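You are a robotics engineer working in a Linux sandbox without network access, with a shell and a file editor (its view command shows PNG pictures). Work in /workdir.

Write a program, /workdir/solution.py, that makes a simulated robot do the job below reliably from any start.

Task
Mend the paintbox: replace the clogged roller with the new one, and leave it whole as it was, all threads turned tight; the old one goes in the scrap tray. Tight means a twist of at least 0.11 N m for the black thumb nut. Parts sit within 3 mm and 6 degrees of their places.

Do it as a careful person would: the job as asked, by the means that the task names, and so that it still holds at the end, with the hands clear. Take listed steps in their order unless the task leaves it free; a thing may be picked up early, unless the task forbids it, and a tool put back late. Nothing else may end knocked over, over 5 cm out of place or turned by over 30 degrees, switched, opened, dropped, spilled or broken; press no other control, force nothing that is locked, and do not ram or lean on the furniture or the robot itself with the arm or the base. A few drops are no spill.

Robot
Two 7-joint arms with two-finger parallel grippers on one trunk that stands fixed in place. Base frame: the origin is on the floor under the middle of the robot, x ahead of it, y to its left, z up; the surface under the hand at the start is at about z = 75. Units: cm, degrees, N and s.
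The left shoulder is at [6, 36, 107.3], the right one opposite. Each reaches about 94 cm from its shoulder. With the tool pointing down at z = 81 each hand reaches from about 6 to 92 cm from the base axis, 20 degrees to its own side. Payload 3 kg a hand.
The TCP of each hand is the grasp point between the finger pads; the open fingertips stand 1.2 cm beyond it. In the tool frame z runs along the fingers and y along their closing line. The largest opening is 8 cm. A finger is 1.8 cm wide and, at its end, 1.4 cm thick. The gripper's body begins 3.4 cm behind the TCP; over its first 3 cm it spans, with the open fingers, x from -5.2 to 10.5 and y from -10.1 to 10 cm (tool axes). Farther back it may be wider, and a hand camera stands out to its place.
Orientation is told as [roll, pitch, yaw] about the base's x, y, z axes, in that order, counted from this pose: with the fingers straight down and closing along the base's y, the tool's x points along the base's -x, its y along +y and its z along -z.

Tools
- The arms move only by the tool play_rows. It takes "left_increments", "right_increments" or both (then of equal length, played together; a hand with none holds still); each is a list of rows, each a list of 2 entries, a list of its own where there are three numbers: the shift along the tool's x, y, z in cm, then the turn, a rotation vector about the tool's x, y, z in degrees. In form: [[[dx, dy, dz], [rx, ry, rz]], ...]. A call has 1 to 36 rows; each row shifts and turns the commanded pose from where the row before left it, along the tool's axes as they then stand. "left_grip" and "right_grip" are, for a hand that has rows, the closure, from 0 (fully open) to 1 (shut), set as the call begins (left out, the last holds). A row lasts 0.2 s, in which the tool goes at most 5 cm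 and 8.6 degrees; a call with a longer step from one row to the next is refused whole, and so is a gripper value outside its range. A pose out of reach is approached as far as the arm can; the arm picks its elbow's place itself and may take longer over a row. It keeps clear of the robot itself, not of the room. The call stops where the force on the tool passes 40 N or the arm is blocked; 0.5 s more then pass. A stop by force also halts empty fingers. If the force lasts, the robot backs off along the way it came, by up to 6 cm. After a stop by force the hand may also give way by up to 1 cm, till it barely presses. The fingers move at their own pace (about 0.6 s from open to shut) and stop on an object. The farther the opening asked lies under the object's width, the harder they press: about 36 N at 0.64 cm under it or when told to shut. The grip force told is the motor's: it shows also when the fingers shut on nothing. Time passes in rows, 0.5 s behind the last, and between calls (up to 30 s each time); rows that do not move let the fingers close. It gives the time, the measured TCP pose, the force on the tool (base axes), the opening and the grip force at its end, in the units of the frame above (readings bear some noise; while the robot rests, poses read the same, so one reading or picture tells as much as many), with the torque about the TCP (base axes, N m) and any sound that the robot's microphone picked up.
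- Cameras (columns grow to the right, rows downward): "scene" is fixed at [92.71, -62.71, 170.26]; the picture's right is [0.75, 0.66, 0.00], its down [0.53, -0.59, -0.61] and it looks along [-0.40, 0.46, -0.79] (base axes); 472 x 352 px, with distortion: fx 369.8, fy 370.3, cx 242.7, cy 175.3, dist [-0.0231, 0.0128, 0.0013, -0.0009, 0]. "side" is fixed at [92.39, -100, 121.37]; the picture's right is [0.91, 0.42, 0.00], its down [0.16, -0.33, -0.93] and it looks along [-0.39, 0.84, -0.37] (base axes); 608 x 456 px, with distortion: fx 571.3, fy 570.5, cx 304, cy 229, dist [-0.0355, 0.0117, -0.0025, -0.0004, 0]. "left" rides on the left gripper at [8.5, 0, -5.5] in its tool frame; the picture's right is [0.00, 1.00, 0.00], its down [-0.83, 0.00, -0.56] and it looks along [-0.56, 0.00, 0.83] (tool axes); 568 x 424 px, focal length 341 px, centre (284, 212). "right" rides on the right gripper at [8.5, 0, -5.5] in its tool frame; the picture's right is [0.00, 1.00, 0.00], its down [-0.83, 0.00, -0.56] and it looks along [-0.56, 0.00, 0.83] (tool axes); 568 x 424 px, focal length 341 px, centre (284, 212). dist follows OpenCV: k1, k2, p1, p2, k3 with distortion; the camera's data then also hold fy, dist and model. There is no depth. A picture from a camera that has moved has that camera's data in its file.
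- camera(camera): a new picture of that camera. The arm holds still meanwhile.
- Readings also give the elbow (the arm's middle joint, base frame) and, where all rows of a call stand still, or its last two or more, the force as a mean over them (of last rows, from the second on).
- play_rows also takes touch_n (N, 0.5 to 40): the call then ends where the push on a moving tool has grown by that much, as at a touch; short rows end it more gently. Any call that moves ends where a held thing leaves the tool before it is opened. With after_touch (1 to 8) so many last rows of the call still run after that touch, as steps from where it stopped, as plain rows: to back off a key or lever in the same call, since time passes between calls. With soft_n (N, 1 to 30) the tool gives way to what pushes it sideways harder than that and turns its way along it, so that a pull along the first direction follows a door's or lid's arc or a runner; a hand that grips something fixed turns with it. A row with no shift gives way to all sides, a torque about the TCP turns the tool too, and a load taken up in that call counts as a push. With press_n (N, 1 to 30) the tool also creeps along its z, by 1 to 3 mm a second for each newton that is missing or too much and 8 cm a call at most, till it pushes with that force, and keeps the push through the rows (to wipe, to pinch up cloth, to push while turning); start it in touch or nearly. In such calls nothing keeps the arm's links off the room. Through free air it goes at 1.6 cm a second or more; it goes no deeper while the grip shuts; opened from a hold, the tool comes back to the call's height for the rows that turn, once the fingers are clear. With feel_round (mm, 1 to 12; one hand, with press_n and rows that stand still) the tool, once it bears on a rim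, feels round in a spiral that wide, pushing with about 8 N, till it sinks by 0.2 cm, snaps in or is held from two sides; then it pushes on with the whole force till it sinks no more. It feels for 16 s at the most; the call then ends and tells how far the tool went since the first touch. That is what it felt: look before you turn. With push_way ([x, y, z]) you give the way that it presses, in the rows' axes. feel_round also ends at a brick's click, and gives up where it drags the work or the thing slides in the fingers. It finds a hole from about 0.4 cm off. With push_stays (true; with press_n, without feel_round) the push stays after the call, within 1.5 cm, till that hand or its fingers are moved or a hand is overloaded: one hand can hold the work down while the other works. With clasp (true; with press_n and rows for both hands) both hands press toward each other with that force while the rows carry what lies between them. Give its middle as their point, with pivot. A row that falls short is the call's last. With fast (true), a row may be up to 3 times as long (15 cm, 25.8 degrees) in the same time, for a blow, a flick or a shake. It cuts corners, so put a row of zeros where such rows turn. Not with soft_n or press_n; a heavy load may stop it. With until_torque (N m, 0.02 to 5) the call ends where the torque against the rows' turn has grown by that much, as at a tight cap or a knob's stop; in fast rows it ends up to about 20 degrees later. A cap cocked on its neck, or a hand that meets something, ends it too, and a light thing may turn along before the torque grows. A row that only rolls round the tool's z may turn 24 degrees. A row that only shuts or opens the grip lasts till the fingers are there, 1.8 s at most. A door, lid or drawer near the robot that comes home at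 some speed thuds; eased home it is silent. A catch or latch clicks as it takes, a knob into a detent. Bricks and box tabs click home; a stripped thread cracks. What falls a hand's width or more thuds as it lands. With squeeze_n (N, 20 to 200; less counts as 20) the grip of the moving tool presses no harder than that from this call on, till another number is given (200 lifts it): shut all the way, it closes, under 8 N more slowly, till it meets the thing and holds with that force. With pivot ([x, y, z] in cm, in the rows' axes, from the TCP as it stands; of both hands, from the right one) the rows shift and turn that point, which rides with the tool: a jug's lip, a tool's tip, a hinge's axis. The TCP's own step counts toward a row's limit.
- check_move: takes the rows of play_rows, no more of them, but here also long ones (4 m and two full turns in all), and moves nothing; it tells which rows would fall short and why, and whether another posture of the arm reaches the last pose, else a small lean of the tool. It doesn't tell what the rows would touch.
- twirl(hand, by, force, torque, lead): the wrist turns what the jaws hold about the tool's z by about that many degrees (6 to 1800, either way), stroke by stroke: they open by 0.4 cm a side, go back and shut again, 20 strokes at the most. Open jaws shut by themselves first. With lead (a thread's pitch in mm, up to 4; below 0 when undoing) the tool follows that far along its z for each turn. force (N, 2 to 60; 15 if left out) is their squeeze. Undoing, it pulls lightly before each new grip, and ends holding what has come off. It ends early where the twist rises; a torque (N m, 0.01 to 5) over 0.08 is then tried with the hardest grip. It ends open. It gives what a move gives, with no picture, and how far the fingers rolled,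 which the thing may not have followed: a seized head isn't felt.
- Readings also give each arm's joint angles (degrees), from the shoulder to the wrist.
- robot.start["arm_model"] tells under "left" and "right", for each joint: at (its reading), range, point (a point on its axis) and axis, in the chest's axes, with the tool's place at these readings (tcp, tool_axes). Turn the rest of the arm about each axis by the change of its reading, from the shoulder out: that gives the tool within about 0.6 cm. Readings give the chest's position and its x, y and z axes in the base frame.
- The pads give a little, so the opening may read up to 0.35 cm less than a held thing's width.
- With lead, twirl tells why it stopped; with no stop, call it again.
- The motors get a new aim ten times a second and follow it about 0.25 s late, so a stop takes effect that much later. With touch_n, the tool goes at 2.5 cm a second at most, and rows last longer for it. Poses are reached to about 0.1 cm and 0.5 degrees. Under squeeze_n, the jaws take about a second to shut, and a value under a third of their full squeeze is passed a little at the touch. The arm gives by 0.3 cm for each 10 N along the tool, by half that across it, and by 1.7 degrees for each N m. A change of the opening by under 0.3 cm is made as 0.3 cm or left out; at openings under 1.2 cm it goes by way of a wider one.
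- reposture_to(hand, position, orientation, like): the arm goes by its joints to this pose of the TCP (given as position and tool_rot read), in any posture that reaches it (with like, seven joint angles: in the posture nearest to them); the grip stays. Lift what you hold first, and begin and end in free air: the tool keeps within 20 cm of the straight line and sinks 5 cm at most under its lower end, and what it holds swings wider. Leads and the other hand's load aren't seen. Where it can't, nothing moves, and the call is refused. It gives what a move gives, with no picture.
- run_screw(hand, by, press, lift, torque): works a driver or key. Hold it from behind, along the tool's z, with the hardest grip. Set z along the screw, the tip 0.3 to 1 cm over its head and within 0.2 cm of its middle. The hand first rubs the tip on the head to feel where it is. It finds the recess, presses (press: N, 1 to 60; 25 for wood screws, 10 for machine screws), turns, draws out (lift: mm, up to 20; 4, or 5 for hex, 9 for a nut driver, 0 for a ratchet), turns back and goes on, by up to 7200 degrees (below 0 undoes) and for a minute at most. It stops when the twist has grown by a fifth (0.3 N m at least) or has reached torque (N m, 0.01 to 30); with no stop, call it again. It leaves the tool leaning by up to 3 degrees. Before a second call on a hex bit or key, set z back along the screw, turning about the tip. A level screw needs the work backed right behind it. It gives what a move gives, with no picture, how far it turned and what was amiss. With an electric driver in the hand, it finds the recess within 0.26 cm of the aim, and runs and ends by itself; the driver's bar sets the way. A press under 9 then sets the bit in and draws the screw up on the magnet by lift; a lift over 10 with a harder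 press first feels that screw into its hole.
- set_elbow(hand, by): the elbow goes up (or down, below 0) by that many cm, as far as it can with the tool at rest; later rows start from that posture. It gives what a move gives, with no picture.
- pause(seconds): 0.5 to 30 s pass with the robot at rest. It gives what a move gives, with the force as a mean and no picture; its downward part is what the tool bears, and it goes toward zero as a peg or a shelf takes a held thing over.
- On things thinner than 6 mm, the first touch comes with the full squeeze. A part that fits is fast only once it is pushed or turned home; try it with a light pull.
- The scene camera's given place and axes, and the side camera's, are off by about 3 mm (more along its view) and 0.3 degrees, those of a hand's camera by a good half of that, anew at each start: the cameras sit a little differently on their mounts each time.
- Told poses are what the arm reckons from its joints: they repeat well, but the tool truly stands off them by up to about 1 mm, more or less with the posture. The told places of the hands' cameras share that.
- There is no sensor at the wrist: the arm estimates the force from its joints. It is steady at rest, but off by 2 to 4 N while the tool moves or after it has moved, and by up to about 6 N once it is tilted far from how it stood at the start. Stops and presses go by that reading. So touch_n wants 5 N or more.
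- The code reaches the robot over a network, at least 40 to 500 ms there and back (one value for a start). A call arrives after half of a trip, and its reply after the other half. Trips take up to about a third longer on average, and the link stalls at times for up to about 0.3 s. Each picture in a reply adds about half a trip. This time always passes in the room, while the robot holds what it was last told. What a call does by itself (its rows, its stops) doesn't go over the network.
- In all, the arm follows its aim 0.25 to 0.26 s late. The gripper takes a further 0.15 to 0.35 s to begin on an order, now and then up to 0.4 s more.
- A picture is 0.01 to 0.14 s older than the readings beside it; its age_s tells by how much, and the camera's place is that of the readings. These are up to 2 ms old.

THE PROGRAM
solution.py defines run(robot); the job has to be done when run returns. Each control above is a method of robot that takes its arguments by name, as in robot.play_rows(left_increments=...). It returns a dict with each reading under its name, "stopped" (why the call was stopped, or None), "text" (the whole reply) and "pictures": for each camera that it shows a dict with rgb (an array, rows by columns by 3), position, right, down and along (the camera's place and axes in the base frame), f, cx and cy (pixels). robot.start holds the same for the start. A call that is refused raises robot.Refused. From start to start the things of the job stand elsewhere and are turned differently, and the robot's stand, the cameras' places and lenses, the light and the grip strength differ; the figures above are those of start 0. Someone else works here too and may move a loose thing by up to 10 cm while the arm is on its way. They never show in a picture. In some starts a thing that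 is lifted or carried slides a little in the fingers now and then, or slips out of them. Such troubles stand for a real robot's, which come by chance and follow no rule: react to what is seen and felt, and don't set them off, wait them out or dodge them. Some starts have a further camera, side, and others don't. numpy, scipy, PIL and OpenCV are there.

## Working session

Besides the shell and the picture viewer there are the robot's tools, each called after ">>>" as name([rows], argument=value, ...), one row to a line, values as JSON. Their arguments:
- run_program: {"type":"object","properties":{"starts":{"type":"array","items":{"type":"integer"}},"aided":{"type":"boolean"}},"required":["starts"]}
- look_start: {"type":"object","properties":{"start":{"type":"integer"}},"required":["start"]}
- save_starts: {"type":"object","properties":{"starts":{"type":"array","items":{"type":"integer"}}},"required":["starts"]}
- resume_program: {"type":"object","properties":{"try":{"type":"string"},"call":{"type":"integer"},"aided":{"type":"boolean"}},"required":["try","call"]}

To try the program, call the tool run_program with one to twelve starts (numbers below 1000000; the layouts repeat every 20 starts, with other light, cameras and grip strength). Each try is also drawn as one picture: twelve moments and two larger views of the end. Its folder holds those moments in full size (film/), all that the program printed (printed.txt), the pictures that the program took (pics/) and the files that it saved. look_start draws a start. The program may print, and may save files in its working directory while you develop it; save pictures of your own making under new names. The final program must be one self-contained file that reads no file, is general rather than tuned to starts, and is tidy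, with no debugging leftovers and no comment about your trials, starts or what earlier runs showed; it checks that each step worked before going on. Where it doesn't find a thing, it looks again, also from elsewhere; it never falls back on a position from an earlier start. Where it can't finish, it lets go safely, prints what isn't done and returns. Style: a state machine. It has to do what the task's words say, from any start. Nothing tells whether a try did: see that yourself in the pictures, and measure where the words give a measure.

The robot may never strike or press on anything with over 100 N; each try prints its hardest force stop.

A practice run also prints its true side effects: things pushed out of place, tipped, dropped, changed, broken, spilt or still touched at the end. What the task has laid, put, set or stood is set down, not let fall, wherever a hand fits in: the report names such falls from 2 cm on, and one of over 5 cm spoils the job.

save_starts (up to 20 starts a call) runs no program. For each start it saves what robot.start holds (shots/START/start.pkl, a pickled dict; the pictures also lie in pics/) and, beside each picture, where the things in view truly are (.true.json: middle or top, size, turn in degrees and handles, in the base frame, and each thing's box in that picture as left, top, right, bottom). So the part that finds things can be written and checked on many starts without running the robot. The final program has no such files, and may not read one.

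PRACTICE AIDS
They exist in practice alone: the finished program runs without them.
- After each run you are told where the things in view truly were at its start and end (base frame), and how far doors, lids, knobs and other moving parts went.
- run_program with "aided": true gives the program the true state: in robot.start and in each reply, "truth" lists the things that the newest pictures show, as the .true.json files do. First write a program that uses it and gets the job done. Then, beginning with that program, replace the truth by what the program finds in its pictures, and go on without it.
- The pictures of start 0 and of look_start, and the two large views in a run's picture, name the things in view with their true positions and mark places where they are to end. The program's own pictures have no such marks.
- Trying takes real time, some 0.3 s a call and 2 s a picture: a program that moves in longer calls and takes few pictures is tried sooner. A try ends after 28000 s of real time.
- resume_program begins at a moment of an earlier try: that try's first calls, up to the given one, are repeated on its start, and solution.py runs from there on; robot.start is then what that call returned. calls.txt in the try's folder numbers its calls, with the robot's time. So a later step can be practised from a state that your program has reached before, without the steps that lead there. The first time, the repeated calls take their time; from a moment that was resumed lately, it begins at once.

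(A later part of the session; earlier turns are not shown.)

```bash
cd /workdir; for r in 006 007 008 009; do echo == $r; wc -l runs/${r}_start0/printed.txt; done; cat dev/e7.py | head -60; cut -c1-220 runs/008_start0/printed.txt | head -70
```

```text
== 006
81 runs/006_start0/printed.txt
== 007
31 runs/007_start0/printed.txt
== 008
27 runs/008_start0/printed.txt
== 009
58 runs/009_start0/printed.txt
def run(robot):
    B = Arm(robot, 'right')
    B.go([B.p[0], B.p[1], 112], down(0)); B.go([30, -40, 115]); B.st('parked')
    A = Arm(robot, 'left'); A.r = B.r
    c = np.array([48.9, 2.56, 0]); a = 44.6; u = uv(a)
    A.go([c[0], c[1], 103]); A.go([c[0], c[1], 83], down(a-90), grip=4.0); A.pic('r0', RB)
    A.go([c[0], c[1], 78.8], step=0.7); A.st('at old')
    A.grip(0, squeeze_n=30); A.st('grip'); A.pic('r1', RB)
    A.dz(4, 0.5); A.st('lifted'); A.pic('r2', RB)
    A.dz(3); A.go([39.8, 23.2, 86], down(31)); A.pic('r3', RB)
    A.go([39.8, 23.2, 78.0]); A.dz(-1.2, 0.2, touch_n=6); A.st('down')
    A.grip(4.5); A.dz(8, 2); A.pic('r4', RB)
    n = np.array([56.2, -17.4, 0])
    A.go([n[0], n[1], 88], down(81-90)); A.go([n[0], n[1], 82], grip=5); A.pic('r5', RB)
    A.go([n[0], n[1], 78.1], step=0.7); A.st('at new')
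    A.grip(0, squeeze_n=30); A.st('grip'); A.dz(4, 0.5); A.st('lifted'); A.pic('r6', RB)
    A.dz(4); A.go([c[0], c[1], 86], down(a-90)); A.go([c[0], c[1], 81]); A.pic('r7', RB)
    A.dz(-1.2, 0.4); A.dz(-1.5, 0.15, touch_n=6); A.st('down')
    A.grip(4.0); A.dz(4, 1); A.pic('r8', RB)
    A.dz(3); A.go([36.07, 9, 86], down(0), grip=5); A.go([36.07, 9, 76.95], step=1.5)
    A.grip(0, squeeze_n=30); A.st('grip cover'); A.dz(9, 2); A.go([c[0], c[1], 86], down(a)); A.go([c[0], c[1], 83]); A.pic('c0', CB)
    A.dz(-2.5, 0.15, touch_n=6); A.st('down')
    A.grip(4.5); A.dz(4, 1); A.pic('c1', CB)
    for sgn, park in ((-1, (36, -8)), (1, (32.9, -2))):
        n = c + sgn*5.2*u
        A.go([park[0], park[1], 85], down(0), grip=3.5); A.go([park[0], park[1], 76.45], step=1.5)
        A.grip(0, squeeze_n=20); A.dz(8, 2); A.go([n[0], n[1], 84.5], down(a)); A.go([n[0], n[1], 82.6]); A.pic('nb%d' % sgn, NB)
        A.dz(-1.5, 0.15, touch_n=6); A.st('nut down')
        A.dz(0.05)
        A.roll(-120); A.st('back')
        for i in range(10):
            A.grip(0, squeeze_n=30)
            A.roll(240, dz=0.067, free=False); A.st('turn')
            if i in (0, 7, 8, 9): A.pic(None, NB)
            A.grip(2.7)
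            if i == 9: break
            A.roll(-240)
        A.roll(-120); A.dz(4); A.pic('ne%d' % sgn, NB)
at nut 7.3 [45.2, -1.15, 80.93] e [ 0.01 -0.01 -0.02] [0.2, 0.1, 44.3] F [-2.0, -2.2, 1.7] T -0.13 op 2.76 0.1 J7 9.4 
turned 87.0 [45.15, -1.14, 81.55] e [-0.02 -0.01 -0.02] [0.2, -0.2, -165.6] F [-1.8, 1.0, 3.3] T -0.03 op 2.13 17.6 J7 -126.6 
pull 87.8 [45.16, -1.13, 81.96] e [-0.01  0.   -0.01] [0.3, -0.2, -165.8] F [-0.9, -1.0, 1.8] T -0.02 op 2.13 17.1 J7 -126.8 
lift 89.1 [45.18, -1.15, 84.48] e [ 0.   -0.01  0.01] [0.3, -0.2, -165.8] F [-1.1, 0.9, 2.9] T -0.08 op 2.13 18.1 J7 -129.5 
   TRUTH [('paintbox', [48.9, 2.5, 77.8], 44.0, 0), ('black thu', [45.1, -1.1, 83.7], 165.0, 0), ('black thu', [52.6, 6.2, 80.2], 44.0, 0)]
down 96.9 [36.06, -8.02, 76.42] e [0. 0. 0.] [0.0, 0.0, -0.1] F [-0.8, -0.9, 2.7] T 0.09 op 2.13 17.6 J7 54.2 stopped in row 7 (right hand): the force on the tool changed by as much as was asked; the commanded pose now l
   TRUTH [('paintbox', [48.9, 2.5, 77.8], 44.0, 0), ('black thu', [36.0, -8.0, 75.7], 120.0, 0), ('black thu', [52.6, 6.2, 80.2], 44.0, 0)]
at nut 105.0 [52.54, 6.21, 80.98] e [-0.06  0.05  0.01] [-0.2, -0.2, 44.6] F [-1.0, -1.0, 2.9] T -0.18 op 2.73 0.1 J7 8.5 
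turned 183.8 [52.55, 6.21, 81.61] e [-0.03  0.01  0.04] [0.0, 0.2, -165.5] F [-2.5, -0.8, 3.2] T 0.06 op 2.13 18.2 J7 -127.6 
pull 184.7 [52.56, 6.18, 81.96] e [-0.02 -0.02 -0.01] [0.1, 0.2, -165.5] F [-0.7, 0.1, 2.3] T -0.01 op 2.13 17.2 J7 -127.8 
lift 185.9 [52.6, 6.18, 84.46] e [ 0.01 -0.01 -0.01] [0.2, 0.0, -165.5] F [-1.2, -1.5, 1.4] T 0.11 op 2.13 18.0 J7 -129.1 
   TRUTH [('paintbox', [48.9, 2.6, 77.8], 45.0, 0), ('black thu', [36.0, -8.0, 75.7], 120.0, 0), ('black thu', [52.6, 6.1, 83.8], 163.0, 0)]
down 193.2 [32.98, -1.98, 76.43] e [0. 0. 0.] [0.0, 0.1, 0.2] F [-1.0, -0.8, 3.5] T 0.02 op 2.13 17.1 J7 61.0 stopped in row 7 (right hand): the force on the tool changed by as much as was asked; the commanded pose now l
   TRUTH [('paintbox', [48.9, 2.6, 77.8], 45.0, 0), ('black thu', [36.0, -8.0, 75.7], 120.0, 0), ('black thu', [32.9, -2.0, 75.7], 118.0, 0)]
   TRUTH [('paintbox', [48.9, 2.6, 77.8], 45.0, 0), ('roller co', [48.9, 2.6, 80.0], 45.0, 0)]
at cover 201.2 [48.9, 2.44, 80.94] e [ 0.   -0.05 -0.  ] [0.1, -0.2, 44.3] F [-1.2, -1.0, 3.9] T 0.14 op 5.02 0.0 J7 6.4 
grip 202.7 [48.89, 2.46, 80.95] e [-0.01 -0.03  0.01] [0.1, -0.2, 44.3] F [-2.1, -1.1, 4.1] T 0.1 op 3.38 28.3 J7 6.5 
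   TRUTH [('paintbox', [48.9, 2.6, 77.8], 45.0, 0), ('roller co', [49.0, 2.5, 80.0], 44.0, 0)]
lifted 205.2 [48.85, 2.47, 83.15] e [-0.04 -0.01  0.  ] [0.1, -0.2, 44.3] F [-0.1, -1.7, 2.9] T -0.05 op 3.38 28.7 J7 5.7 
   TRUTH [('paintbox', [48.9, 2.6, 77.8], 45.0, 0), ('roller co', [48.9, 2.5, 82.2], 44.0, 0)]
   TRUTH [('paintbox', [48.9, 2.6, 77.8], 45.0, 0), ('roller co', [36.1, 9.0, 85.1], 1.0, 0)]
down 212.0 [36.05, 8.98, 76.97] e [0. 0. 0.] [0.0, -0.3, -0.1] F [-0.5, 0.0, 3.0] T 0.11 op 3.38 28.0 J7 64.6 stopped in row 6 (right hand): the force on the tool changed by as much as was asked; the commanded pose now l
   TRUTH [('paintbox', [48.9, 2.6, 77.8], 45.0, 0), ('roller co', [36.1, 9.0, 76.0], 0.0, 0)]
   TRUTH [('paintbox', [48.9, 2.6, 77.8], 45.0, 0), ('new rolle', [56.2, -17.4, 77.7], 81.0, 0), ('clogged r', [48.9, 2.6, 78.4], 44.0, 0)]
   TRUTH [('paintbox', [48.9, 2.6, 77.8], 45.0, 0), ('new rolle', [56.2, -17.4, 77.7], 81.0, 0), ('clogged r', [48.9, 2.6, 78.4], 44.0, 0)]
   TRUTH [('paintbox', [48.9, 2.6, 77.8], 45.0, 0), ('new rolle', [56.2, -17.4, 77.7], 81.0, 0), ('clogged r', [48.9, 2.6, 78.4], 44.0, 0)]
   TRUTH [('paintbox', [48.9, 2.6, 77.8], 45.0, 0), ('new rolle', [56.2, -17.4, 77.7], 81.0, 0), ('clogged r', [48.9, 2.6, 78.4], 44.0, 0)]
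```

```bash
cd /workdir; cut -c1-260 runs/006_start0/printed.txt | tail -50; echo; cut -c1-260 runs/007_start0/printed.txt | head -32; tail -40 runs/007_start0/solution.py;
```

```text
free 34.9 80.98 28.9 Fz 0.4 T 0.13 op 2.11 36.5 
free 35.8 80.97 26.9 Fz 1.1 T 0.24 op 2.11 35.8 
free 36.7 80.97 25.0 Fz 1.3 T 0.2 op 2.11 36.3 
   TRUTH [('paintbox', [48.9, 2.5, 77.8], 44.0, 0), ('black thu', [45.2, -1.1, 80.2], 35.0, 0), ('black thu', [52.6, 6.1, 80.2], 44.0, 0)]
press 37.8 80.97 24.7 Fz 13.2 T -0.04 op 2.11 35.5 
pressed 38.6 80.98 22.7 Fz 13.6 T 0.15 op 2.11 36.0 
pressed 39.5 80.97 21.0 Fz 12.6 T 0.18 op 2.11 36.2 
pressed 40.4 80.95 18.8 Fz 11.4 T 0.26 op 2.11 36.1 
pressed 41.2 80.93 16.6 Fz 9.5 T 0.27 op 2.11 36.0 
pressed 42.1 80.91 14.9 Fz 10.1 T 0.23 op 2.11 36.1 
pressed 43.0 80.9 12.8 Fz 10.3 T 0.25 op 2.11 36.0 
pressed 43.8 80.9 10.5 Fz 9.2 T 0.14 op 2.11 35.5 
pressed 44.7 80.9 8.7 Fz 8.4 T 0.17 op 2.11 35.8 
   TRUTH [('paintbox', [48.9, 2.5, 77.8], 44.0, 0), ('black thu', [45.2, -1.1, 80.2], 34.0, 0), ('black thu', [52.6, 6.2, 80.2], 44.0, 0)]
pressed 45.8 80.9 6.8 Fz 8.4 T 0.12 op 2.11 36.5 
pressed 46.7 80.9 5.0 Fz 8.6 T 0.11 op 2.11 36.0 
pressed 47.6 80.9 2.8 Fz 9.2 T 0.24 op 2.08 36.6 
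pressed 48.4 80.9 0.7 Fz 10.0 T 0.1 op 2.05 35.5 
pressed 49.3 80.9 -1.2 Fz 10.4 T 0.06 op 2.08 35.8 
pressed 50.2 80.9 -3.1 Fz 10.9 T 0.14 op 2.08 35.7 
pressed 51.1 80.9 -4.9 Fz 10.8 T 0.15 op 2.05 36.7 
pressed 52.0 80.89 -7.1 Fz 10.9 T 0.15 op 2.08 35.7 
   TRUTH [('paintbox', [48.9, 2.5, 77.8], 44.0, 0), ('black thu', [45.2, -1.1, 80.2], 33.0, 0), ('black thu', [52.6, 6.2, 80.2], 44.0, 0)]
pressed 53.0 80.89 -9.3 Fz 9.4 T 0.21 op 2.11 36.1 
pressed 53.9 80.89 -11.3 Fz 9.9 T 0.34 op 2.11 36.4 
pressed 54.8 80.89 -13.0 Fz 8.3 T 0.3 op 2.11 35.8 
pressed 55.6 80.89 -15.0 Fz 10.5 T 0.29 op 2.11 36.2 
pressed 56.5 80.89 -17.1 Fz 11.9 T 0.15 op 2.11 35.5 
pressed 57.4 80.89 -19.2 Fz 12.2 T 0.21 op 2.11 35.9 
pressed 58.2 80.89 -21.1 Fz 12.2 T 0.17 op 2.11 36.0 
pressed 59.1 80.89 -23.3 Fz 12.9 T 0.02 op 2.11 35.9 
   TRUTH [('paintbox', [48.9, 2.5, 77.8], 44.0, 0), ('black thu', [45.2, -1.1, 80.2], 33.0, 0), ('black thu', [52.6, 6.2, 80.2], 44.0, 0)]
pressed 60.2 80.9 -25.4 Fz 12.4 T 0.09 op 2.11 35.7 
pressed 61.1 80.9 -27.4 Fz 12.5 T 0.15 op 2.11 35.3 
pressed 62.0 80.9 -29.5 Fz 13.1 T 0.11 op 2.11 36.3 
pressed 62.8 80.9 -31.6 Fz 13.4 T 0.2 op 2.11 36.2 
pressed 63.7 80.9 -33.2 Fz 13.0 T 0.2 op 2.11 35.8 
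pressed 64.5 80.9 -35.2 Fz 12.9 T 0.17 op 2.08 35.9 
pressed 65.4 80.9 -37.2 Fz 12.2 T 0.19 op 2.05 36.1 
pressed 66.3 80.9 -39.0 Fz 13.7 T 0.11 op 2.08 35.6 
   TRUTH [('paintbox', [48.9, 2.5, 77.8], 44.0, 0), ('black thu', [45.2, -1.1, 80.2], 32.0, 0), ('black thu', [52.6, 6.2, 80.2], 44.0, 0)]
pressed 67.3 80.9 -41.0 Fz 14.2 T 0.2 op 2.08 35.9 
pressed 68.2 80.9 -43.0 Fz 12.0 T 0.36 op 2.05 35.9 
pressed 69.1 80.91 -45.1 Fz 12.5 T 0.26 op 2.08 35.4 
pressed 70.1 80.9 -47.2 Fz 12.5 T 0.26 op 2.11 36.4 
pressed 71.0 80.91 -49.1 Fz 12.2 T 0.41 op 2.11 36.1 
pressed 71.9 80.9 -51.0 Fz 11.1 T 0.33 op 2.11 35.9 
pressed 72.8 80.91 -53.3 Fz 11.2 T 0.36 op 2.11 36.0 
pressed 73.7 80.91 -55.0 Fz 10.6 T 0.38 op 2.11 36.2 
   TRUTH [('paintbox', [48.9, 2.5, 77.8], 44.0, 0), ('black thu', [45.2, -1.1, 80.2], 32.0, 0), ('black thu', [52.6, 6.2, 80.2], 44.0, 0)]

at nut 9.2 [45.24, -1.14, 80.96] [0.3, 0.0, 44.3] F [-1.0, -0.5, 0.4] T 0.04 op 2.76 0.0 J7 9.1 
turned 15.5 [45.13, -1.1, 81.08] [0.0, -0.3, -165.0] F [-4.1, -2.1, 0.6] T 0.09 op 2.13 17.5 J7 -123.5 
turned 24.6 [45.07, -1.13, 81.13] [-0.1, -0.1, -165.1] F [-6.3, 0.4, 1.7] T -0.12 op 2.13 18.2 J7 -123.9 
turned 33.2 [45.15, -1.09, 81.22] [0.0, -0.1, -165.2] F [-2.7, -2.5, 0.4] T -0.15 op 2.13 17.4 J7 -125.3 
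turned 42.1 [45.14, -1.12, 81.25] [0.0, -0.1, -165.3] F [-6.0, -3.2, 1.9] T 0.0 op 2.13 17.6 J7 -125.3 
turned 51.7 [45.14, -1.11, 81.36] [-0.1, -0.3, -165.2] F [-4.1, -1.3, 2.7] T -0.03 op 2.13 17.4 J7 -125.7 
turned 60.9 [45.15, -1.09, 81.46] [0.0, -0.1, -165.4] F [-4.3, 0.7, 1.4] T 0.07 op 2.13 16.9 J7 -125.5 
turned 69.5 [45.17, -1.1, 81.51] [0.0, 0.0, -165.4] F [-2.7, 0.6, 1.0] T -0.06 op 2.13 17.9 J7 -125.5 
turned 78.3 [45.13, -1.12, 81.57] [0.0, -0.2, -165.0] F [-5.2, -3.9, 2.2] T 0.01 op 2.13 17.7 J7 -126.0 
turned 87.6 [45.21, -1.13, 81.65] [-0.1, -0.2, -165.4] F [-1.5, -3.7, 1.4] T -0.05 op 2.13 17.6 J7 -126.0 
pull 90.9 [45.22, -1.15, 81.61] [0.2, 0.3, 14.5] F [-3.3, -0.8, -6.6] T -0.1 op 2.13 17.6 J7 32.5 
lift 92.1 [45.22, -1.1, 84.52] [0.2, 0.2, 14.5] F [-1.5, -3.6, 1.2] T -0.17 op 1.17 0.1 J7 31.5 stopped in row 3 (right hand): the held thing left the tool; the commanded pose is now the measured one
   TRUTH [('paintbox', [48.9, 2.5, 77.8], 45.0, 0), ('black thu', [45.2, -1.2, 80.8], 131.0, 0), ('black thu', [52.6, 6.1, 80.2], 45.0, 0)]
down 97.0 [35.92, -5.96, 76.23] [-0.2, 0.2, -0.1] F [-1.1, -1.9, 3.1] T 0.02 op 0.0 1.0 J7 53.6 stopped in row 6 (right hand): the force on the tool changed by as much as was asked; the commanded pose now lies on the row's line, as far along as the tool got
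   TRUTH [('paintbox', [48.9, 2.5, 77.8], 45.0, 0), ('black thu', [45.2, -1.2, 80.8], 131.0, 0), ('black thu', [52.6, 6.1, 80.2], 45.0, 0)]
at nut 106.8 [52.62, 6.11, 80.92] [-0.2, -0.2, 44.4] F [0.6, -1.0, 2.0] T -0.24 op 2.7 0.1 J7 6.5 
turned 113.4 [52.63, 6.16, 81.1] [-0.1, 0.1, -165.6] F [-0.2, -1.6, 2.0] T -0.02 op 2.13 17.7 J7 -127.2 
turned 122.5 [52.58, 6.18, 81.17] [0.2, 0.1, -165.6] F [-1.5, -1.5, 2.0] T -0.01 op 2.13 17.3 J7 -127.2 
turned 131.4 [52.57, 6.16, 81.17] [0.0, -0.1, -165.5] F [-3.7, 0.7, 2.2] T -0.05 op 2.13 17.7 J7 -127.6 
turned 140.4 [52.58, 6.17, 81.25] [0.1, -0.1, -165.4] F [-4.7, 0.7, 0.7] T -0.1 op 2.13 18.4 J7 -127.7 
turned 149.1 [52.57, 6.18, 81.33] [0.0, -0.2, -165.3] F [-2.3, 0.9, 2.4] T -0.14 op 2.13 17.3 J7 -128.0 
turned 158.1 [52.55, 6.18, 81.42] [0.0, 0.1, -165.5] F [-2.3, 1.6, 3.5] T -0.06 op 2.13 18.2 J7 -127.7 
turned 167.3 [52.55, 6.18, 81.5] [0.1, -0.1, -165.1] F [-4.5, -1.3, 2.5] T -0.04 op 2.13 17.7 J7 -128.2 
turned 176.5 [52.55, 6.19, 81.54] [0.1, 0.1, -165.5] F [-3.2, 1.4, 0.9] T -0.16 op 2.13 18.1 J7 -127.7 
turned 185.3 [52.6, 6.16, 81.61] [-0.3, 0.1, -165.4] F [-0.8, -2.0, 0.4] T -0.21 op 2.13 17.3 J7 -128.1 
pull 188.6 [52.57, 6.14, 81.59] [0.2, 0.1, 14.3] F [-0.3, 2.3, -5.3] T -0.09 op 2.13 17.9 J7 31.9 
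lift 189.9 [52.64, 6.15, 84.59] [0.3, -0.2, 14.3] F [-1.6, -1.7, 3.6] T 0.03 op 0.7 0.1 J7 31.6 stopped in row 3 (right hand): the held thing left the tool; the commanded pose is now the measured one
   TRUTH [('paintbox', [49.0, 2.5, 77.8], 44.0, 0), ('black thu', [45.3, -1.1, 80.8], 131.0, 0), ('black thu', [52.7, 6.2, 80.8], 131.0, 0)]
down 195.2 [34.04, 4.04, 76.2] [-0.1, 0.2, 0.1] F [-2.9, -2.0, 1.9] T 0.03 op 0.0 0.8 J7 61.0 stopped in row 6 (right hand): the force on the tool changed by as much as was asked; the commanded pose now lies on the row's line, as far along as the tool got
   TRUTH [('paintbox', [49.0, 2.5, 77.8], 44.0, 0), ('black thu', [45.3, -1.1, 80.8], 131.0, 0), ('black thu', [52.7, 6.2, 80.8], 131.0, 0)]
   TRUTH [('paintbox', [49.0, 2.5, 77.8], 44.0, 0), ('black thu', [45.3, -1.1, 80.8], 131.0, 0), ('black thu', [52.7, 6.2, 80.8], 131.0, 0)]
    for i in range(2):
        if np.linalg.norm(D.pose(h)[0] - np.array(p)) < 0.04: break
        D.go(h, p, R)
def dz(D, h, d, step=1.0, **k):
    n = int(math.ceil(abs(d)/step))
    return D.play(h, [[[0,0,-d/n],[0,0,0]]]*n, **k)
def uv(a):
    return np.array([math.cos(math.radians(a)), math.sin(math.radians(a)), 0])
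def run(robot):
    D = Dev(robot)
    box = truth(robot.start, 'paintbox')[0]
    c = np.array(box['centre']); a = box['yaw']+0.4
    u = uv(a)
    h = 'right'
    p, R = D.pose(h)
    D.go(h, [p[0], p[1], 110])
    D.go(h, [c[0], c[1], 110])
    for sgn, park in ((-1, (36, -6)), (1, (34, 4))):
        n = c + sgn*5.2*u
        yaw = a
        D.go(h, [n[0], n[1], 86], down(yaw), grip=1-2.7/8)
        fine(D, h, [n[0], n[1], 82.5], down(yaw))
        dz(D, h, -1.55, 0.5); st(D, h, 'at nut')
        roll(D, h, 120)
        for i in range(9):
            D.grip(h, 0, squeeze_n=20)
            roll(D, h, -270, dz=-0.075); st(D, h, 'turned')
            if i == 8: break
            D.grip(h, 2.7)
            roll(D, h, 270)
        roll(D, h, 180)
        dz(D, h, 0.4); st(D, h, 'pull')
        dz(D, h, 2.5); st(D, h, 'lift'); tr(D, name='nut_hand%d' % sgn)
        D.go(h, [park[0], park[1], 84.5], down(0))
        D.go(h, [park[0], park[1], 77.2], down(0))
        dz(D, h, -1.2, 0.2, touch_n=6); st(D, h, 'down')
        D.grip(h, 3.5); dz(D, h, 3); tr(D, name='nut_table%d' % sgn)
        dz(D, h, 6, 3)
    c = np.array(truth(D.last, 'paintbox')[0]['centre']) if truth(D.last, 'paintbox') else c
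    D.go(h, [c[0], c[1], 86], down(a), grip=1-5/8); tr(D, name='cover0')
```

```bash
cd /workdir; cut -c1-200 runs/009_start0/printed.txt | grep -E "turn|TRUTH" | tail -24;  cut -c1-240 runs/005_start0/printed.txt | tail -40; tail -32 runs/005_start0/solution.py
```

```text
turn 367.5 [45.17, -1.14, 81.16] e [ 0.   -0.06 -0.04] [-0.2, -0.2, -118.3] F [-3.0, -1.1, -0.7] T 0.0 op 2.11 27.7 J7 -121.2 
turn 375.8 [45.16, -1.15, 81.11] e [-0.01 -0.07 -0.01] [0.0, -0.2, -118.1] F [-1.8, -1.7, -1.8] T -0.01 op 2.13 28.1 J7 -121.0 
   TRUTH [('paintbox', [48.9, 2.5, 77.8], 45.0, 0), ('black thu', [45.2, -1.2, 80.3], 44.0, 0), ('black thu', [32.9, -2.0, 75.7], 118.0, 0)]
turn 384.3 [45.18, -1.16, 81.04] e [ 0.01 -0.08 -0.01] [-0.1, -0.2, -117.9] F [-1.3, -0.5, -0.6] T -0.05 op 2.11 28.2 J7 -120.9 
   TRUTH [('paintbox', [48.9, 2.5, 77.8], 45.0, 0), ('black thu', [45.2, -1.2, 80.2], 165.0, 0), ('black thu', [32.9, -2.0, 75.7], 118.0, 0)]
turn 393.1 [45.17, -1.11, 80.97] e [-0.   -0.01 -0.01] [-0.1, 0.1, -117.9] F [1.4, -1.0, -1.4] T 0.08 op 2.13 28.8 J7 -120.8 
   TRUTH [('paintbox', [48.9, 2.5, 77.8], 45.0, 0), ('black thu', [45.2, -1.2, 80.2], 152.0, 0), ('black thu', [32.9, -2.0, 75.7], 118.0, 0)]
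   TRUTH [('paintbox', [48.9, 2.5, 77.8], 45.0, 0), ('black thu', [45.2, -1.2, 80.2], 152.0, 0), ('black thu', [32.9, -2.0, 75.7], 118.0, 0)]
   TRUTH [('paintbox', [48.9, 2.5, 77.8], 45.0, 0), ('black thu', [45.2, -1.2, 80.2], 152.0, 0), ('black thu', [52.7, 6.2, 81.9], 162.0, 0)]
turn 417.1 [52.59, 5.91, 82.01] e [-0.01 -0.02  0.1 ] [0.0, -0.1, -107.6] F [-0.9, 0.5, 1.1] T -0.06 op 2.13 28.4 J7 -120.5 
   TRUTH [('paintbox', [48.9, 2.5, 77.8], 45.0, 0), ('black thu', [45.2, -1.2, 80.2], 152.0, 0), ('black thu', [52.6, 5.8, 81.3], 10.0, 0)]
turn 426.1 [52.61, 5.94, 81.86] e [ 0.03 -0.02  0.02] [0.2, -0.1, -108.5] F [-0.2, 1.0, -0.5] T 0.01 op 0.0 28.0 J7 -121.5 
turn 434.5 [52.59, 5.96, 81.8] e [ 0.01 -0.    0.02] [0.0, 0.0, -108.4] F [-1.6, 0.7, -1.5] T -0.03 op 0.0 26.2 J7 -121.3 
turn 443.4 [52.57, 5.94, 81.74] e [-0.01 -0.01  0.04] [0.1, 0.0, -108.4] F [-0.9, 1.6, -2.0] T -0.05 op 0.0 20.7 J7 -121.3 
turn 452.2 [52.6, 5.9, 81.62] e [ 0.02 -0.06 -0.01] [0.0, -0.2, -108.4] F [-1.2, 0.7, -1.6] T 0.09 op 0.0 20.9 J7 -121.4 
turn 460.9 [52.6, 5.9, 81.59] e [ 0.02 -0.07  0.03] [0.1, -0.3, -108.4] F [-1.1, 0.4, -0.5] T -0.02 op 0.0 20.7 J7 -121.5 
turn 469.6 [52.57, 5.91, 81.52] e [-0.01 -0.06  0.02] [0.1, -0.1, -108.5] F [-1.2, 1.2, -2.8] T -0.07 op 0.0 8.5 J7 -121.5 
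turn 478.5 [52.58, 5.94, 81.4] e [-0.01 -0.03 -0.03] [0.0, -0.2, -108.5] F [-0.7, 0.3, -1.4] T 0.0 op 0.0 20.7 J7 -121.6 
   TRUTH [('paintbox', [51.2, 0.4, 77.8], 28.0, 0), ('black thu', [46.5, -2.0, 80.2], 135.0, 0), ('black thu', [76.9, -7.1, 76.1], 145.0, 90)]
turn 487.4 [52.56, 5.94, 81.37] e [-0.03 -0.03  0.01] [0.2, -0.2, -108.4] F [0.1, -0.1, -1.0] T 0.14 op 0.0 8.2 J7 -121.6 
   TRUTH [('paintbox', [51.2, 0.4, 77.8], 27.0, 0), ('black thu', [46.5, -2.0, 80.2], 135.0, 0), ('black thu', [76.9, -7.1, 76.1], 145.0, 90)]
turn 496.3 [52.59, 5.96, 81.27] e [ 0.01 -0.01 -0.01] [0.1, 0.0, -108.4] F [-1.2, -0.2, -1.4] T -0.02 op 0.0 20.9 J7 -121.4 
   TRUTH [('paintbox', [51.2, 0.4, 77.8], 27.0, 0), ('black thu', [46.6, -2.0, 80.2], 135.0, 0), ('black thu', [76.9, -7.1, 76.1], 145.0, 90)]
   TRUTH [('paintbox', [51.2, 0.4, 77.8], 27.0, 0), ('black thu', [46.6, -2.0, 80.2], 135.0, 0), ('black thu', [76.9, -7.1, 76.1], 145.0, 90)]
 t 7.8 [45.15, -1.07, 80.96] [-0.3, 0.1, 44.3] F [-2.6, -0.3, 1.7] T [0.15, -0.22, -0.1] op 2.76 0.0 stop None J [21.7, 24.7, 18.2, 131.3, -17.8, 26.2, 10.1]
undo 10.1 [45.17, -1.09, 80.98] [-0.3, 0.1, 49.5] T 0.0 op 2.11 17.9 right joints allow a turn about the tool's z of: [170.0, -240.0]
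undo 10.9 [45.17, -1.09, 80.98] [-0.2, 0.1, 54.3] T 0.18 op 2.11 17.4 right joints allow a turn about the tool's z of: [170.0, -240.0]
undo 11.9 [45.17, -1.09, 80.98] [-0.2, 0.1, 59.4] T -0.04 op 2.11 17.0 right joints allow a turn about the tool's z of: [180.0, -230.0]
undo 12.7 [45.16, -1.09, 80.99] [-0.2, 0.1, 64.4] T -0.06 op 2.11 17.2 right joints allow a turn about the tool's z of: [180.0, -230.0]
undo 13.6 [45.16, -1.08, 80.99] [-0.2, 0.1, 69.3] T -0.01 op 2.11 17.8 right joints allow a turn about the tool's z of: [190.0, -220.0]
undo 14.5 [45.16, -1.08, 80.99] [-0.2, 0.1, 74.4] T -0.22 op 2.11 17.1 right joints allow a turn about the tool's z of: [190.0, -220.0]
undo 15.4 [45.15, -1.08, 80.99] [-0.2, 0.1, 79.3] T -0.08 op 2.11 18.1 right joints allow a turn about the tool's z of: [200.0, -210.0]
undo 16.3 [45.15, -1.08, 80.99] [-0.2, 0.1, 84.5] T -0.18 op 2.11 17.4 right joints allow a turn about the tool's z of: [200.0, -210.0]
undo 17.7 [45.09, -1.12, 81.03] [-0.1, 0.2, 164.7] T -0.18 op 2.11 17.4 right joints allow a turn about the tool's z of: [280.0, -130.0]
   TRUTH [('paintbox', [48.9, 2.5, 77.8], 44.0, 0), ('black thu', [45.2, -1.1, 80.2], 165.0, 0), ('black thu', [52.6, 6.1, 80.2], 44.0, 0)]
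until .08 19.4 [45.09, -1.12, 81.03] [-0.1, 0.1, 157.2] T 0.05 op 2.11 17.6 right joints allow a turn about the tool's z of: [270.0, -140.0] | stopped in row 4 (right hand): the torque grew by the amount asked; the commanded pose is now the
until .08 22.1 [45.11, -1.1, 81.02] [-0.1, 0.1, 127.0] T -0.15 op 2.11 17.5 right joints allow a turn about the tool's z of: [240.0, -170.0]
until .08 24.8 [45.13, -1.09, 81.01] [0.0, 0.1, 97.0] T -0.15 op 2.11 18.2 right joints allow a turn about the tool's z of: [210.0, -200.0]
until .08 26.2 [45.13, -1.09, 81.01] [0.0, 0.1, 89.1] T -0.24 op 2.11 18.2 right joints allow a turn about the tool's z of: [210.0, -200.0] | stopped in row 4 (right hand): the torque grew by the amount asked; the commanded pose is now the 
   TRUTH [('paintbox', [48.9, 2.5, 77.8], 44.0, 0), ('black thu', [45.2, -1.1, 80.2], 89.0, 0), ('black thu', [52.6, 6.1, 80.2], 44.0, 0)]
undo 28.4 [45.09, -1.14, 81.06] [0.1, -0.2, -150.6] T 0.06 op 2.11 18.0 right joints allow a turn about the tool's z of: [330.0, -80.0]
   TRUTH [('paintbox', [48.9, 2.5, 77.8], 44.0, 0), ('black thu', [45.2, -1.1, 80.2], -151.0, 0), ('black thu', [52.6, 6.1, 80.2], 44.0, 0)]
twirl 0.13 46.1 [45.07, -1.15, 80.99] [0.0, -0.2, 60.5] T -0.21 op 3.33 0.1 fingers rolled: 193.0 | strokes: 3 | stopped: the twist at the wrist rose to the torque asked for
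   TRUTH [('paintbox', [48.9, 2.5, 77.8], 44.0, 0), ('black thu', [45.1, -1.1, 80.2], 38.0, 0), ('black thu', [52.6, 6.1, 80.2], 44.0, 0)]
twirl 0.2 70.2 [45.09, -1.17, 82.29] [0.1, 0.1, -8.3] T -0.02 op 7.98 0.0 stopped: the force on the tool changed by as much as was asked; the commanded pose is now the measured one | fingers rolled: 63.0 | strokes: 2
   TRUTH [('paintbox', [49.2, 4.4, 77.8], 38.0, 0), ('black thu', [45.1, 1.2, 80.2], 32.0, 0), ('black thu', [53.3, 7.7, 80.2], 38.0, 0)]
twirl 0.3 76.3 [45.09, -1.16, 82.3] [0.0, 0.1, -8.3] T -0.02 op 0.0 13.7 fingers rolled: 0.0 | strokes: 0 | stopped: the jaws are shut, and hold nothing
   TRUTH [('paintbox', [49.2, 4.4, 77.8], 38.0, 0), ('black thu', [45.1, 1.2, 80.2], 32.0, 0), ('black thu', [53.3, 7.7, 80.2], 38.0, 0)]
    D.pic(cam, name)
    print('   TRUTH', [(t['name'][:9], t.get('centre'), t['yaw'], t.get('tilt')) for t in D.last['truth'] if t['name'] in names])
def roll(D, h, deg, dz=0.0, per=23.0, **k):
    n = int(math.ceil(abs(deg)/per))
    return D.play(h, [[[0,0,dz/n],[0,0,deg/n]]]*n, **k)
def run(robot):
    D = Dev(robot)
    box = truth(robot.start, 'paintbox')[0]
    c = np.array(box['centre']); a = box['yaw']+0.4
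    u = np.array([math.cos(math.radians(a)), math.sin(math.radians(a)), 0])
    h = 'right'
    p, R = D.pose(h)
    D.go(h, [p[0], p[1], 110])
    D.go(h, [c[0], c[1], 110])
    n = c - 5.2*u
    yaw = a
    D.go(h, [n[0], n[1], 85], down(yaw), grip=1-2.7/8)
    D.go(h, [n[0], n[1], 83], down(yaw))
    D.go(h, [n[0], n[1], 80.95], down(yaw), step=0.4); D.show(h)
    D.grip(h, 0, squeeze_n=20)
    def st(tag):
        r = D.r
        print(tag, r['time'], r[h+'_position'], r[h+'_tool_rot'], 'T', r[h+'_ft_torque'][2], 'op', r[h+'_opening'], r[h+'_grasp_force'], extra(r))
    for i in range(8):
        roll(D, h, -5); st('undo')
    roll(D, h, -80); st('undo'); tr(D)
    for i in range(4):
        roll(D, h, 30, per=3, until_torque=0.08); st('until .08')
    tr(D)
    roll(D, h, -120); st('undo'); tr(D)
    for t in (0.13, 0.2, 0.3):
        D.r = robot.twirl(hand=h, by=240, force=15, torque=t, lead=1.0); st('twirl %s' % t); tr(D)
```

```bash
cd /workdir; cut -c1-200 runs/006_start0/printed.txt | head -33; tail -30 runs/006_start0/solution.py; cut -c1-240 runs/004_start0/printed.txt | tail -40
```

```text
 t 7.8 [45.15, -1.07, 80.96] [-0.3, 0.1, 44.3] F [-2.6, -0.3, 1.7] T [0.15, -0.22, -0.1] op 2.76 0.0 stop None J [21.7, 24.7, 18.2, 131.3, -17.8, 26.2, 10.1]
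undo 10.1 80.99 84.4 Fz 0.3 T 0.02 op 2.08 36.4 
free 10.9 80.99 82.4 Fz 0.0 T 0.08 op 2.08 35.9 
free 11.9 80.99 80.4 Fz -0.1 T -0.02 op 2.08 35.5 
free 12.7 80.99 78.6 Fz 1.0 T -0.03 op 2.08 35.7 
free 13.6 80.99 76.5 Fz 1.2 T -0.02 op 2.08 36.3 
free 14.5 80.99 74.5 Fz 0.5 T -0.16 op 2.08 35.6 
free 15.4 80.99 72.3 Fz 1.2 T -0.08 op 2.08 36.6 
free 16.3 80.99 70.7 Fz 2.0 T -0.11 op 2.08 35.9 
free 17.1 80.99 68.6 Fz 1.9 T -0.03 op 2.08 35.7 
free 18.0 80.99 66.6 Fz 1.4 T -0.05 op 2.08 36.3 
free 18.9 80.99 64.3 Fz 0.9 T -0.04 op 2.08 35.9 
free 19.7 80.99 62.5 Fz 1.1 T 0.14 op 2.08 36.4 
free 20.6 80.99 60.5 Fz 1.1 T -0.04 op 2.08 36.5 
free 21.4 80.98 58.7 Fz 1.4 T -0.04 op 2.08 36.0 
free 22.3 80.98 56.5 Fz 1.5 T -0.02 op 2.08 36.1 
free 23.2 80.98 54.5 Fz 1.6 T -0.05 op 2.08 36.5 
free 24.0 80.98 52.7 Fz 2.0 T -0.09 op 2.08 35.7 
free 24.9 80.98 50.6 Fz 2.9 T -0.12 op 2.08 35.8 
free 25.8 80.98 48.5 Fz 2.3 T -0.15 op 2.08 35.6 
free 26.6 80.98 46.3 Fz 1.4 T -0.2 op 2.08 36.1 
free 27.5 80.98 44.6 Fz 1.4 T -0.11 op 2.08 36.0 
   TRUTH [('paintbox', [48.9, 2.5, 77.8], 44.0, 0), ('black thu', [45.2, -1.1, 80.2], 45.0, 0), ('black thu', [52.6, 6.2, 80.2], 44.0, 0)]
free 28.6 80.98 42.5 Fz 1.1 T 0.09 op 2.08 36.4 
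free 29.5 80.98 40.6 Fz 1.4 T -0.04 op 2.08 36.0 
free 30.4 80.98 38.7 Fz 2.3 T 0.02 op 2.08 35.8 
free 31.2 80.98 36.8 Fz 1.7 T 0.03 op 2.08 36.0 
free 32.1 80.98 34.8 Fz 2.4 T 0.15 op 2.08 36.0 
   TRUTH [('paintbox', [48.9, 2.5, 77.8], 44.0, 0), ('black thu', [45.2, -1.1, 80.2], 36.0, 0), ('black thu', [52.6, 6.1, 80.2], 44.0, 0)]
free 33.2 80.98 33.0 Fz 3.0 T 0.2 op 2.08 36.4 
free 34.1 80.98 30.7 Fz 2.1 T 0.25 op 2.11 35.9 
free 34.9 80.98 28.9 Fz 0.4 T 0.13 op 2.11 36.5 
free 35.8 80.97 26.9 Fz 1.1 T 0.24 op 2.11 35.8 
    print('   TRUTH', [(t['name'][:9], t.get('centre'), t['yaw'], t.get('tilt')) for t in D.last['truth'] if t['name'] in names])
def roll(D, h, deg, dz=0.0, per=23.0, **k):
    n = int(math.ceil(abs(deg)/per))
    return D.play(h, [[[0,0,dz/n],[0,0,deg/n]]]*n, **k)
def run(robot):
    D = Dev(robot)
    box = truth(robot.start, 'paintbox')[0]
    c = np.array(box['centre']); a = box['yaw']+0.4
    u = np.array([math.cos(math.radians(a)), math.sin(math.radians(a)), 0])
    h = 'right'
    p, R = D.pose(h)
    D.go(h, [p[0], p[1], 110])
    D.go(h, [c[0], c[1], 110])
    n = c - 5.2*u
    yaw = a
    D.go(h, [n[0], n[1], 85], down(yaw), grip=1-2.7/8)
    D.go(h, [n[0], n[1], 83], down(yaw))
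    D.go(h, [n[0], n[1], 80.95], down(yaw), step=0.4); D.show(h)
    D.grip(h, 0, squeeze_n=200)
    def st(tag):
        r = D.r
        print(tag, r['time'], r[h+'_position'][2], r[h+'_tool_rot'][2], 'Fz', r[h+'_force'][2], 'T', r[h+'_ft_torque'][2], 'op', r[h+'_opening'], r[h+'_grasp_force'], ' | '.join(x for x in extra(r).split(' | ') if 'allow' not in x))
    roll(D, h, -40); st('undo')
    for i in range(30):
        roll(D, h, 2); st('free')
        if i in (19,24,29): tr(D)
    D.play(h, [[[0,0,0.5],[0,0,0]]]); st('press')
    for i in range(40):
        roll(D, h, 2); st('pressed')
        if i % 8 == 7: tr(D)
right joints allow a turn about the tool's z of: [300.0, -110.0]
pull t 169.6 [45.1, -1.11, 82.75] [0.1, 0.2, -175.7] F [-1.1, -1.2, 2.1] T [0.27, -0.24, -0.01] op 2.08 21.1 stop None J [-6.0, 30.0, 44.9, 130.1, -39.6, 34.0, -115.2]
   TRUTH [('paintbox', [48.9, 2.5, 77.8], 44.0, 0), ('black thu', [45.1, -1.1, 81.1], 48.0, 0), ('black thu', [52.6, 6.1, 80.2], 44.0, 0)]
open t 172.0 [45.09, -1.08, 82.51] [0.1, 0.2, -175.7] F [-1.0, -1.5, 3.2] T [0.36, -0.06, 0.01] op 2.68 0.1 stop None J [-5.7, 30.4, 44.5, 130.0, -40.0, 33.8, -114.9]
back t 174.8 [45.16, -1.09, 82.51] [-0.1, -0.3, -56.1] F [-0.3, -1.3, 1.3] T [0.28, 0.13, -0.18] op 2.68 0.0 stop None J [41.0, 21.1, 0.7, 132.1, -1.2, 26.9, 98.8]
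shut t 176.3 [45.11, -1.05, 82.51] [-0.1, -0.3, -55.8] F [-0.5, -1.3, 1.3] T [0.19, 0.16, -0.22] op 2.08 20.7 stop None J [40.9, 21.1, 0.8, 132.2, -1.3, 26.9, 98.6]
turned t 179.4 [45.14, -1.1, 82.61] [0.3, -0.1, -175.5] F [-2.7, -1.3, 2.3] T [0.48, -0.24, -0.14] op 2.08 21.0 stop None J [-6.1, 30.6, 45.0, 129.8, -39.8, 34.5, -115.3]
right joints allow a turn about the tool's z of: [300.0, -110.0]
pull t 180.2 [45.17, -1.09, 82.85] [0.3, -0.1, -175.6] F [-2.1, -2.7, 1.5] T [0.45, -0.16, -0.23] op 2.08 21.2 stop None J [-6.3, 30.2, 45.3, 129.8, -39.4, 34.7, -115.4]
   TRUTH [('paintbox', [48.8, 2.5, 77.8], 44.0, 0), ('black thu', [45.1, -1.1, 81.1], -72.0, 1), ('black thu', [52.6, 6.1, 80.2], 44.0, 0)]
open t 182.6 [45.14, -1.09, 82.63] [0.2, -0.1, -175.6] F [-1.3, -2.2, 2.6] T [0.31, -0.16, -0.02] op 2.68 0.0 stop None J [-6.1, 30.5, 45.0, 129.8, -39.8, 34.5, -115.2]
back t 185.5 [45.19, -1.1, 82.69] [0.0, -0.2, -55.9] F [-0.7, -2.0, 0.9] T [0.3, 0.02, 0.06] op 2.68 0.0 stop None J [40.5, 20.8, 1.1, 132.3, -1.4, 26.9, 98.7]
shut t 187.4 [45.14, -1.08, 82.71] [0.0, -0.2, -55.7] F [-2.4, -1.8, 2.4] T [0.31, -0.29, 0.07] op 0.0 27.7 stop None J [40.4, 20.8, 1.3, 132.3, -1.4, 27.0, 98.5]
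turned t 190.2 [45.16, -1.07, 82.77] [0.0, 0.0, -175.1] F [-1.5, -1.3, 1.9] T [0.44, -0.09, -0.01] op 0.0 28.2 stop None J [-6.1, 30.1, 45.0, 130.0, -39.3, 34.1, -116.0]
right joints allow a turn about the tool's z of: [300.0, -110.0]
pull t 191.1 [45.15, -1.07, 82.94] [0.0, 0.0, -175.7] F [-1.8, -1.4, 2.0] T [0.47, -0.15, 0.0] op 0.0 28.2 stop None J [-6.2, 29.9, 45.1, 130.0, -38.8, 34.2, -115.8]
   TRUTH [('paintbox', [49.2, 2.8, 77.8], 44.0, 0), ('black thu', [45.5, -0.8, 80.8], 8.0, 0), ('black thu', [52.9, 6.4, 80.2], 44.0, 0)]
open t 193.5 [45.15, -1.07, 82.73] [0.0, -0.1, -175.6] F [-1.0, 0.0, 2.3] T [0.42, -0.01, 0.13] op 2.7 0.1 stop None J [-5.9, 30.2, 44.8, 129.9, -39.2, 34.1, -115.6]
back t 196.3 [45.11, -1.07, 82.76] [0.0, 0.1, -56.0] F [-0.4, -0.8, 1.5] T [0.3, -0.09, -0.12] op 2.7 0.1 stop None J [40.4, 20.7, 1.3, 132.4, -0.9, 27.0, 98.4]
shut t 198.2 [45.16, -1.1, 82.79] [0.0, 0.1, -55.8] F [0.1, -1.0, 1.1] T [0.3, -0.08, -0.13] op 0.0 0.1 stop None J [40.2, 20.6, 1.4, 132.4, -1.0, 26.9, 98.2]
turned t 201.1 [45.17, -1.11, 82.92] [0.1, 0.3, -175.0] F [-0.8, -0.4, 3.3] T [0.23, -0.09, 0.03] op 0.0 0.0 stop None J [-6.1, 29.9, 45.1, 130.2, -39.6, 34.0, -115.8]
right joints allow a turn about the tool's z of: [300.0, -110.0]
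pull t 202.0 [45.15, -1.1, 83.06] [0.1, 0.3, -175.6] F [-0.9, -0.4, 2.1] T [0.31, 0.01, 0.12] op 0.0 0.0 stop None J [-6.2, 29.6, 45.2, 130.2, -39.1, 34.1, -115.6]
   TRUTH [('paintbox', [49.2, 2.8, 77.8], 44.0, 0), ('black thu', [45.5, -0.8, 80.8], -40.0, 0), ('black thu', [52.9, 6.4, 80.2], 44.0, 0)]
open t 204.5 [45.14, -1.1, 82.85] [0.4, -0.1, -175.6] F [-1.2, 0.0, 3.4] T [0.27, -0.09, 0.11] op 2.7 0.1 stop None J [-6.0, 30.1, 45.0, 129.8, -39.1, 34.7, -115.7]
back t 207.4 [45.12, -1.03, 82.92] [-0.1, -0.1, -56.2] F [-0.3, -1.3, 1.4] T [0.25, -0.15, 0.06] op 2.7 0.1 stop None J [40.2, 20.5, 1.5, 132.3, -1.2, 27.3, 98.9]
shut t 209.5 [45.15, -1.07, 82.92] [-0.1, -0.1, -55.5] F [-1.4, -1.3, 1.1] T [0.33, -0.34, -0.01] op 0.0 0.1 stop None J [40.0, 20.5, 1.6, 132.3, -1.4, 27.3, 98.3]
turned t 212.3 [45.11, -1.1, 83.03] [-0.1, 0.0, -175.2] F [-2.1, -3.0, 3.7] T [0.55, -0.19, -0.04] op 0.0 0.0 stop None J [-6.2, 29.7, 45.2, 130.2, -38.6, 34.1, -116.4]
right joints allow a turn about the tool's z of: [300.0, -110.0]
pull t 213.2 [45.12, -1.12, 83.15] [-0.1, -0.1, -175.7] F [-1.7, -2.8, 4.7] T [0.48, -0.2, -0.05] op 0.0 0.0 stop None J [-6.3, 29.5, 45.3, 130.2, -38.2, 34.2, -116.2]
   TRUTH [('paintbox', [49.2, 2.8, 77.8], 44.0, 0), ('black thu', [45.5, -0.8, 80.8], -40.0, 0), ('black thu', [52.9, 6.4, 80.2], 44.0, 0)]
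open t 215.6 [45.1, -1.09, 82.98] [-0.1, -0.1, -175.7] F [-1.5, -3.3, 4.0] T [0.43, -0.1, -0.16] op 2.7 0.0 stop None J [-6.1, 29.7, 45.0, 130.2, -38.5, 34.1, -116.0]
back t 218.4 [45.12, -1.06, 82.98] [-0.1, 0.2, -56.1] F [-0.5, -0.8, 2.2] T [0.15, -0.17, -0.09] op 2.7 0.0 stop None J [40.0, 20.4, 1.6, 132.3, -0.9, 27.3, 98.4]
shut t 220.5 [45.12, -1.09, 82.97] [-0.1, 0.1, -55.8] F [-0.6, -1.0, 2.8] T [0.18, -0.19, 0.01] op 0.0 0.0 stop None J [39.9, 20.4, 1.7, 132.4, -1.0, 27.3, 98.1]
turned t 223.3 [45.13, -1.09, 83.12] [0.2, 0.1, -175.5] F [-1.4, -0.7, 1.7] T [0.36, -0.15, -0.14] op 0.0 0.1 stop None J [-6.0, 29.5, 45.1, 130.1, -38.5, 34.4, -116.1]
right joints allow a turn about the tool's z of: [300.0, -110.0]
pull t 224.2 [45.14, -1.1, 83.33] [0.2, 0.2, -175.6] F [-0.1, -1.1, 0.7] T [0.37, -0.1, -0.2] op 0.0 0.0 stop None J [-6.2, 29.1, 45.3, 130.3, -38.3, 34.4, -116.2]
   TRUTH [('paintbox', [49.2, 2.8, 77.8], 44.0, 0), ('black thu', [45.5, -0.8, 80.8], -40.0, 0), ('black thu', [52.9, 6.4, 80.2], 44.0, 0)]
open t 226.6 [45.11, -1.1, 83.13] [0.1, 0.2, -175.6] F [0.3, -1.7, 1.2] T [0.48, -0.14, -0.08] op 2.7 0.1 stop None J [-5.9, 29.4, 45.0, 130.2, -38.6, 34.2, -116.0]
back t 229.5 [45.14, -1.13, 83.1] [-0.3, -0.1, -55.9] F [-2.8, -3.2, 2.3] T [0.46, -0.44, -0.05] op 2.7 0.0 stop None J [39.9, 20.3, 1.7, 132.2, -1.3, 27.8, 98.6]
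```

```bash
cd /workdir; cat dev/base.py; grep -n " 65[5-9]\.\| 66[0-6]\." runs/014_start28/calls.txt
```

```text
import math, pickle, json
import numpy as np
import cv2
from scipy.spatial.transform import Rotation as Rot

R0 = np.diag([-1.0, 1.0, -1.0])
def rot_of(rpy):
    return Rot.from_euler('xyz', rpy, degrees=True).as_matrix() @ R0
def down(yaw, pitch=0.0, roll=0.0):
    return Rot.from_euler('xyz', [roll, pitch, yaw], degrees=True).as_matrix() @ R0
def uv(a):
    return np.array([math.cos(math.radians(a)), math.sin(math.radians(a)), 0])
def extra(r):
    return ' | '.join(l for l in r['text'].split('\n') if not l.startswith(('left_','right_','chest','time')) and 'allow' not in l)
def truth(r, name):
    return [x for x in r['truth'] if x['name'] == name]
Z = [[0,0,0],[0,0,0]]
class Arm:
    def __init__(s, robot, h):
        s.robot = robot; s.h = h; s.r = robot.start; s.p, s.R = s.pose()
    def pose(s):
        return np.array(s.r[s.h+'_position'], float), rot_of(s.r[s.h+'_tool_rot'])
    def st(s, tag=''):
        r = s.r; h = s.h
        print(tag, r['time'], r[h+'_position'], 'e', (s.pose()[0]-s.p).round(2), r[h+'_tool_rot'], 'F', r[h+'_force'], 'T', r[h+'_ft_torque'][2], 'op', r[h+'_opening'], r[h+'_grasp_force'], 'J7', r[h+'_joint angles'][6], extra(r))
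    def play(s, rows, grip=None, free=True, **k):
        if grip is not None: k[s.h+'_grip'] = float(np.clip(1-grip/8.0, 0, 1))
        q = []; err = np.zeros(6); unit = np.array([.01]*3+[.1]*3)
        for r in rows:
            w = np.r_[r[0], r[1]] + err
            v = np.round(w/unit)*unit; err = w - v
            q.append([[round(float(x),2) for x in v[:3]], [round(float(x),1) for x in v[3:]]])
            s.p = s.p + s.R @ v[:3]; s.R = s.R @ Rot.from_rotvec(v[3:], degrees=True).as_matrix()
        k[s.h+'_increments'] = q
        s.r = s.robot.play_rows(**k)
        s.sync(free, 'press_n' in k)
        return s.r
    def sync(s, free=True, force=False):
        p, R = s.pose()
        rv = Rot.from_matrix(s.R.T @ R).as_rotvec()
        if force or s.r['stopped'] or (free and (np.linalg.norm(p-s.p) > 0.25 or np.degrees(np.linalg.norm(rv)) > 1.2)):
            s.p, s.R = p, R
        elif free:
            s.p = s.p + 0.2*(p-s.p); s.R = s.R @ Rot.from_rotvec(0.2*rv).as_matrix()
    def go(s, p, R=None, step=4.0, turn=8.0, grip=None, **k):
        if R is None: R = s.R
        rv = Rot.from_matrix(s.R.T @ R).as_rotvec(); d = np.array(p, float) - s.p
        n = max(1, int(math.ceil(max(np.linalg.norm(d)/step, np.degrees(np.linalg.norm(rv))/turn))))
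        rows = []; Rc = s.R
        for i in range(n):
            rows.append([Rc.T @ d / n, np.degrees(rv/n)])
            Rc = Rc @ Rot.from_rotvec(rv/n).as_matrix()
        for i in range(0, n, 36):
            s.play(rows[i:i+36], grip, **k)
        return s.r
    def dz(s, d, step=1.0, **k):
        return s.go(s.p + [0,0,d], step=step, **k)
    def grip(s, opening, **k):
        return s.play([Z], grip=opening, free=False, **k)
    def roll(s, deg, dz=0.0, per=23.0, **k):
        n = int(math.ceil(abs(deg)/per))
        return s.play([[[0,0,dz/n],[0,0,deg/n]]]*n, **k)
    def pic(s, name=None, names=(), cam=None):
        cam = cam or s.h
        r = s.robot.camera(camera=cam); p = r['pictures'][cam]; s.last = r
        if name:
            d = dict(p); d['truth'] = r.get('truth'); d['read'] = {k: v for k, v in s.r.items() if k not in ('pictures','truth')}; d['hand'] = s.h
            pickle.dump(d, open(name+'.pkl','wb'))
        if names: print('   TRUTH', [(t['name'][:9], t.get('centre'), t['yaw'], t.get('tilt')) for t in r['truth'] if t['name'] in names])
        return p
NB = ('black thumb nut','paintbox'); CB = ('roller cover', 'paintbox'); RB = ('clogged roller', 'new roller', 'paintbox')
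423:423 656.0 s play_rows
424:424 657.5 s play_rows
425:425 660.5 s play_rows
426:426 661.2 s play_rows
427:427 661.3 s camera
428:428 662.6 s play_rows
429:429 664.4 s play_rows
430:430 666.4 s play_rows
```

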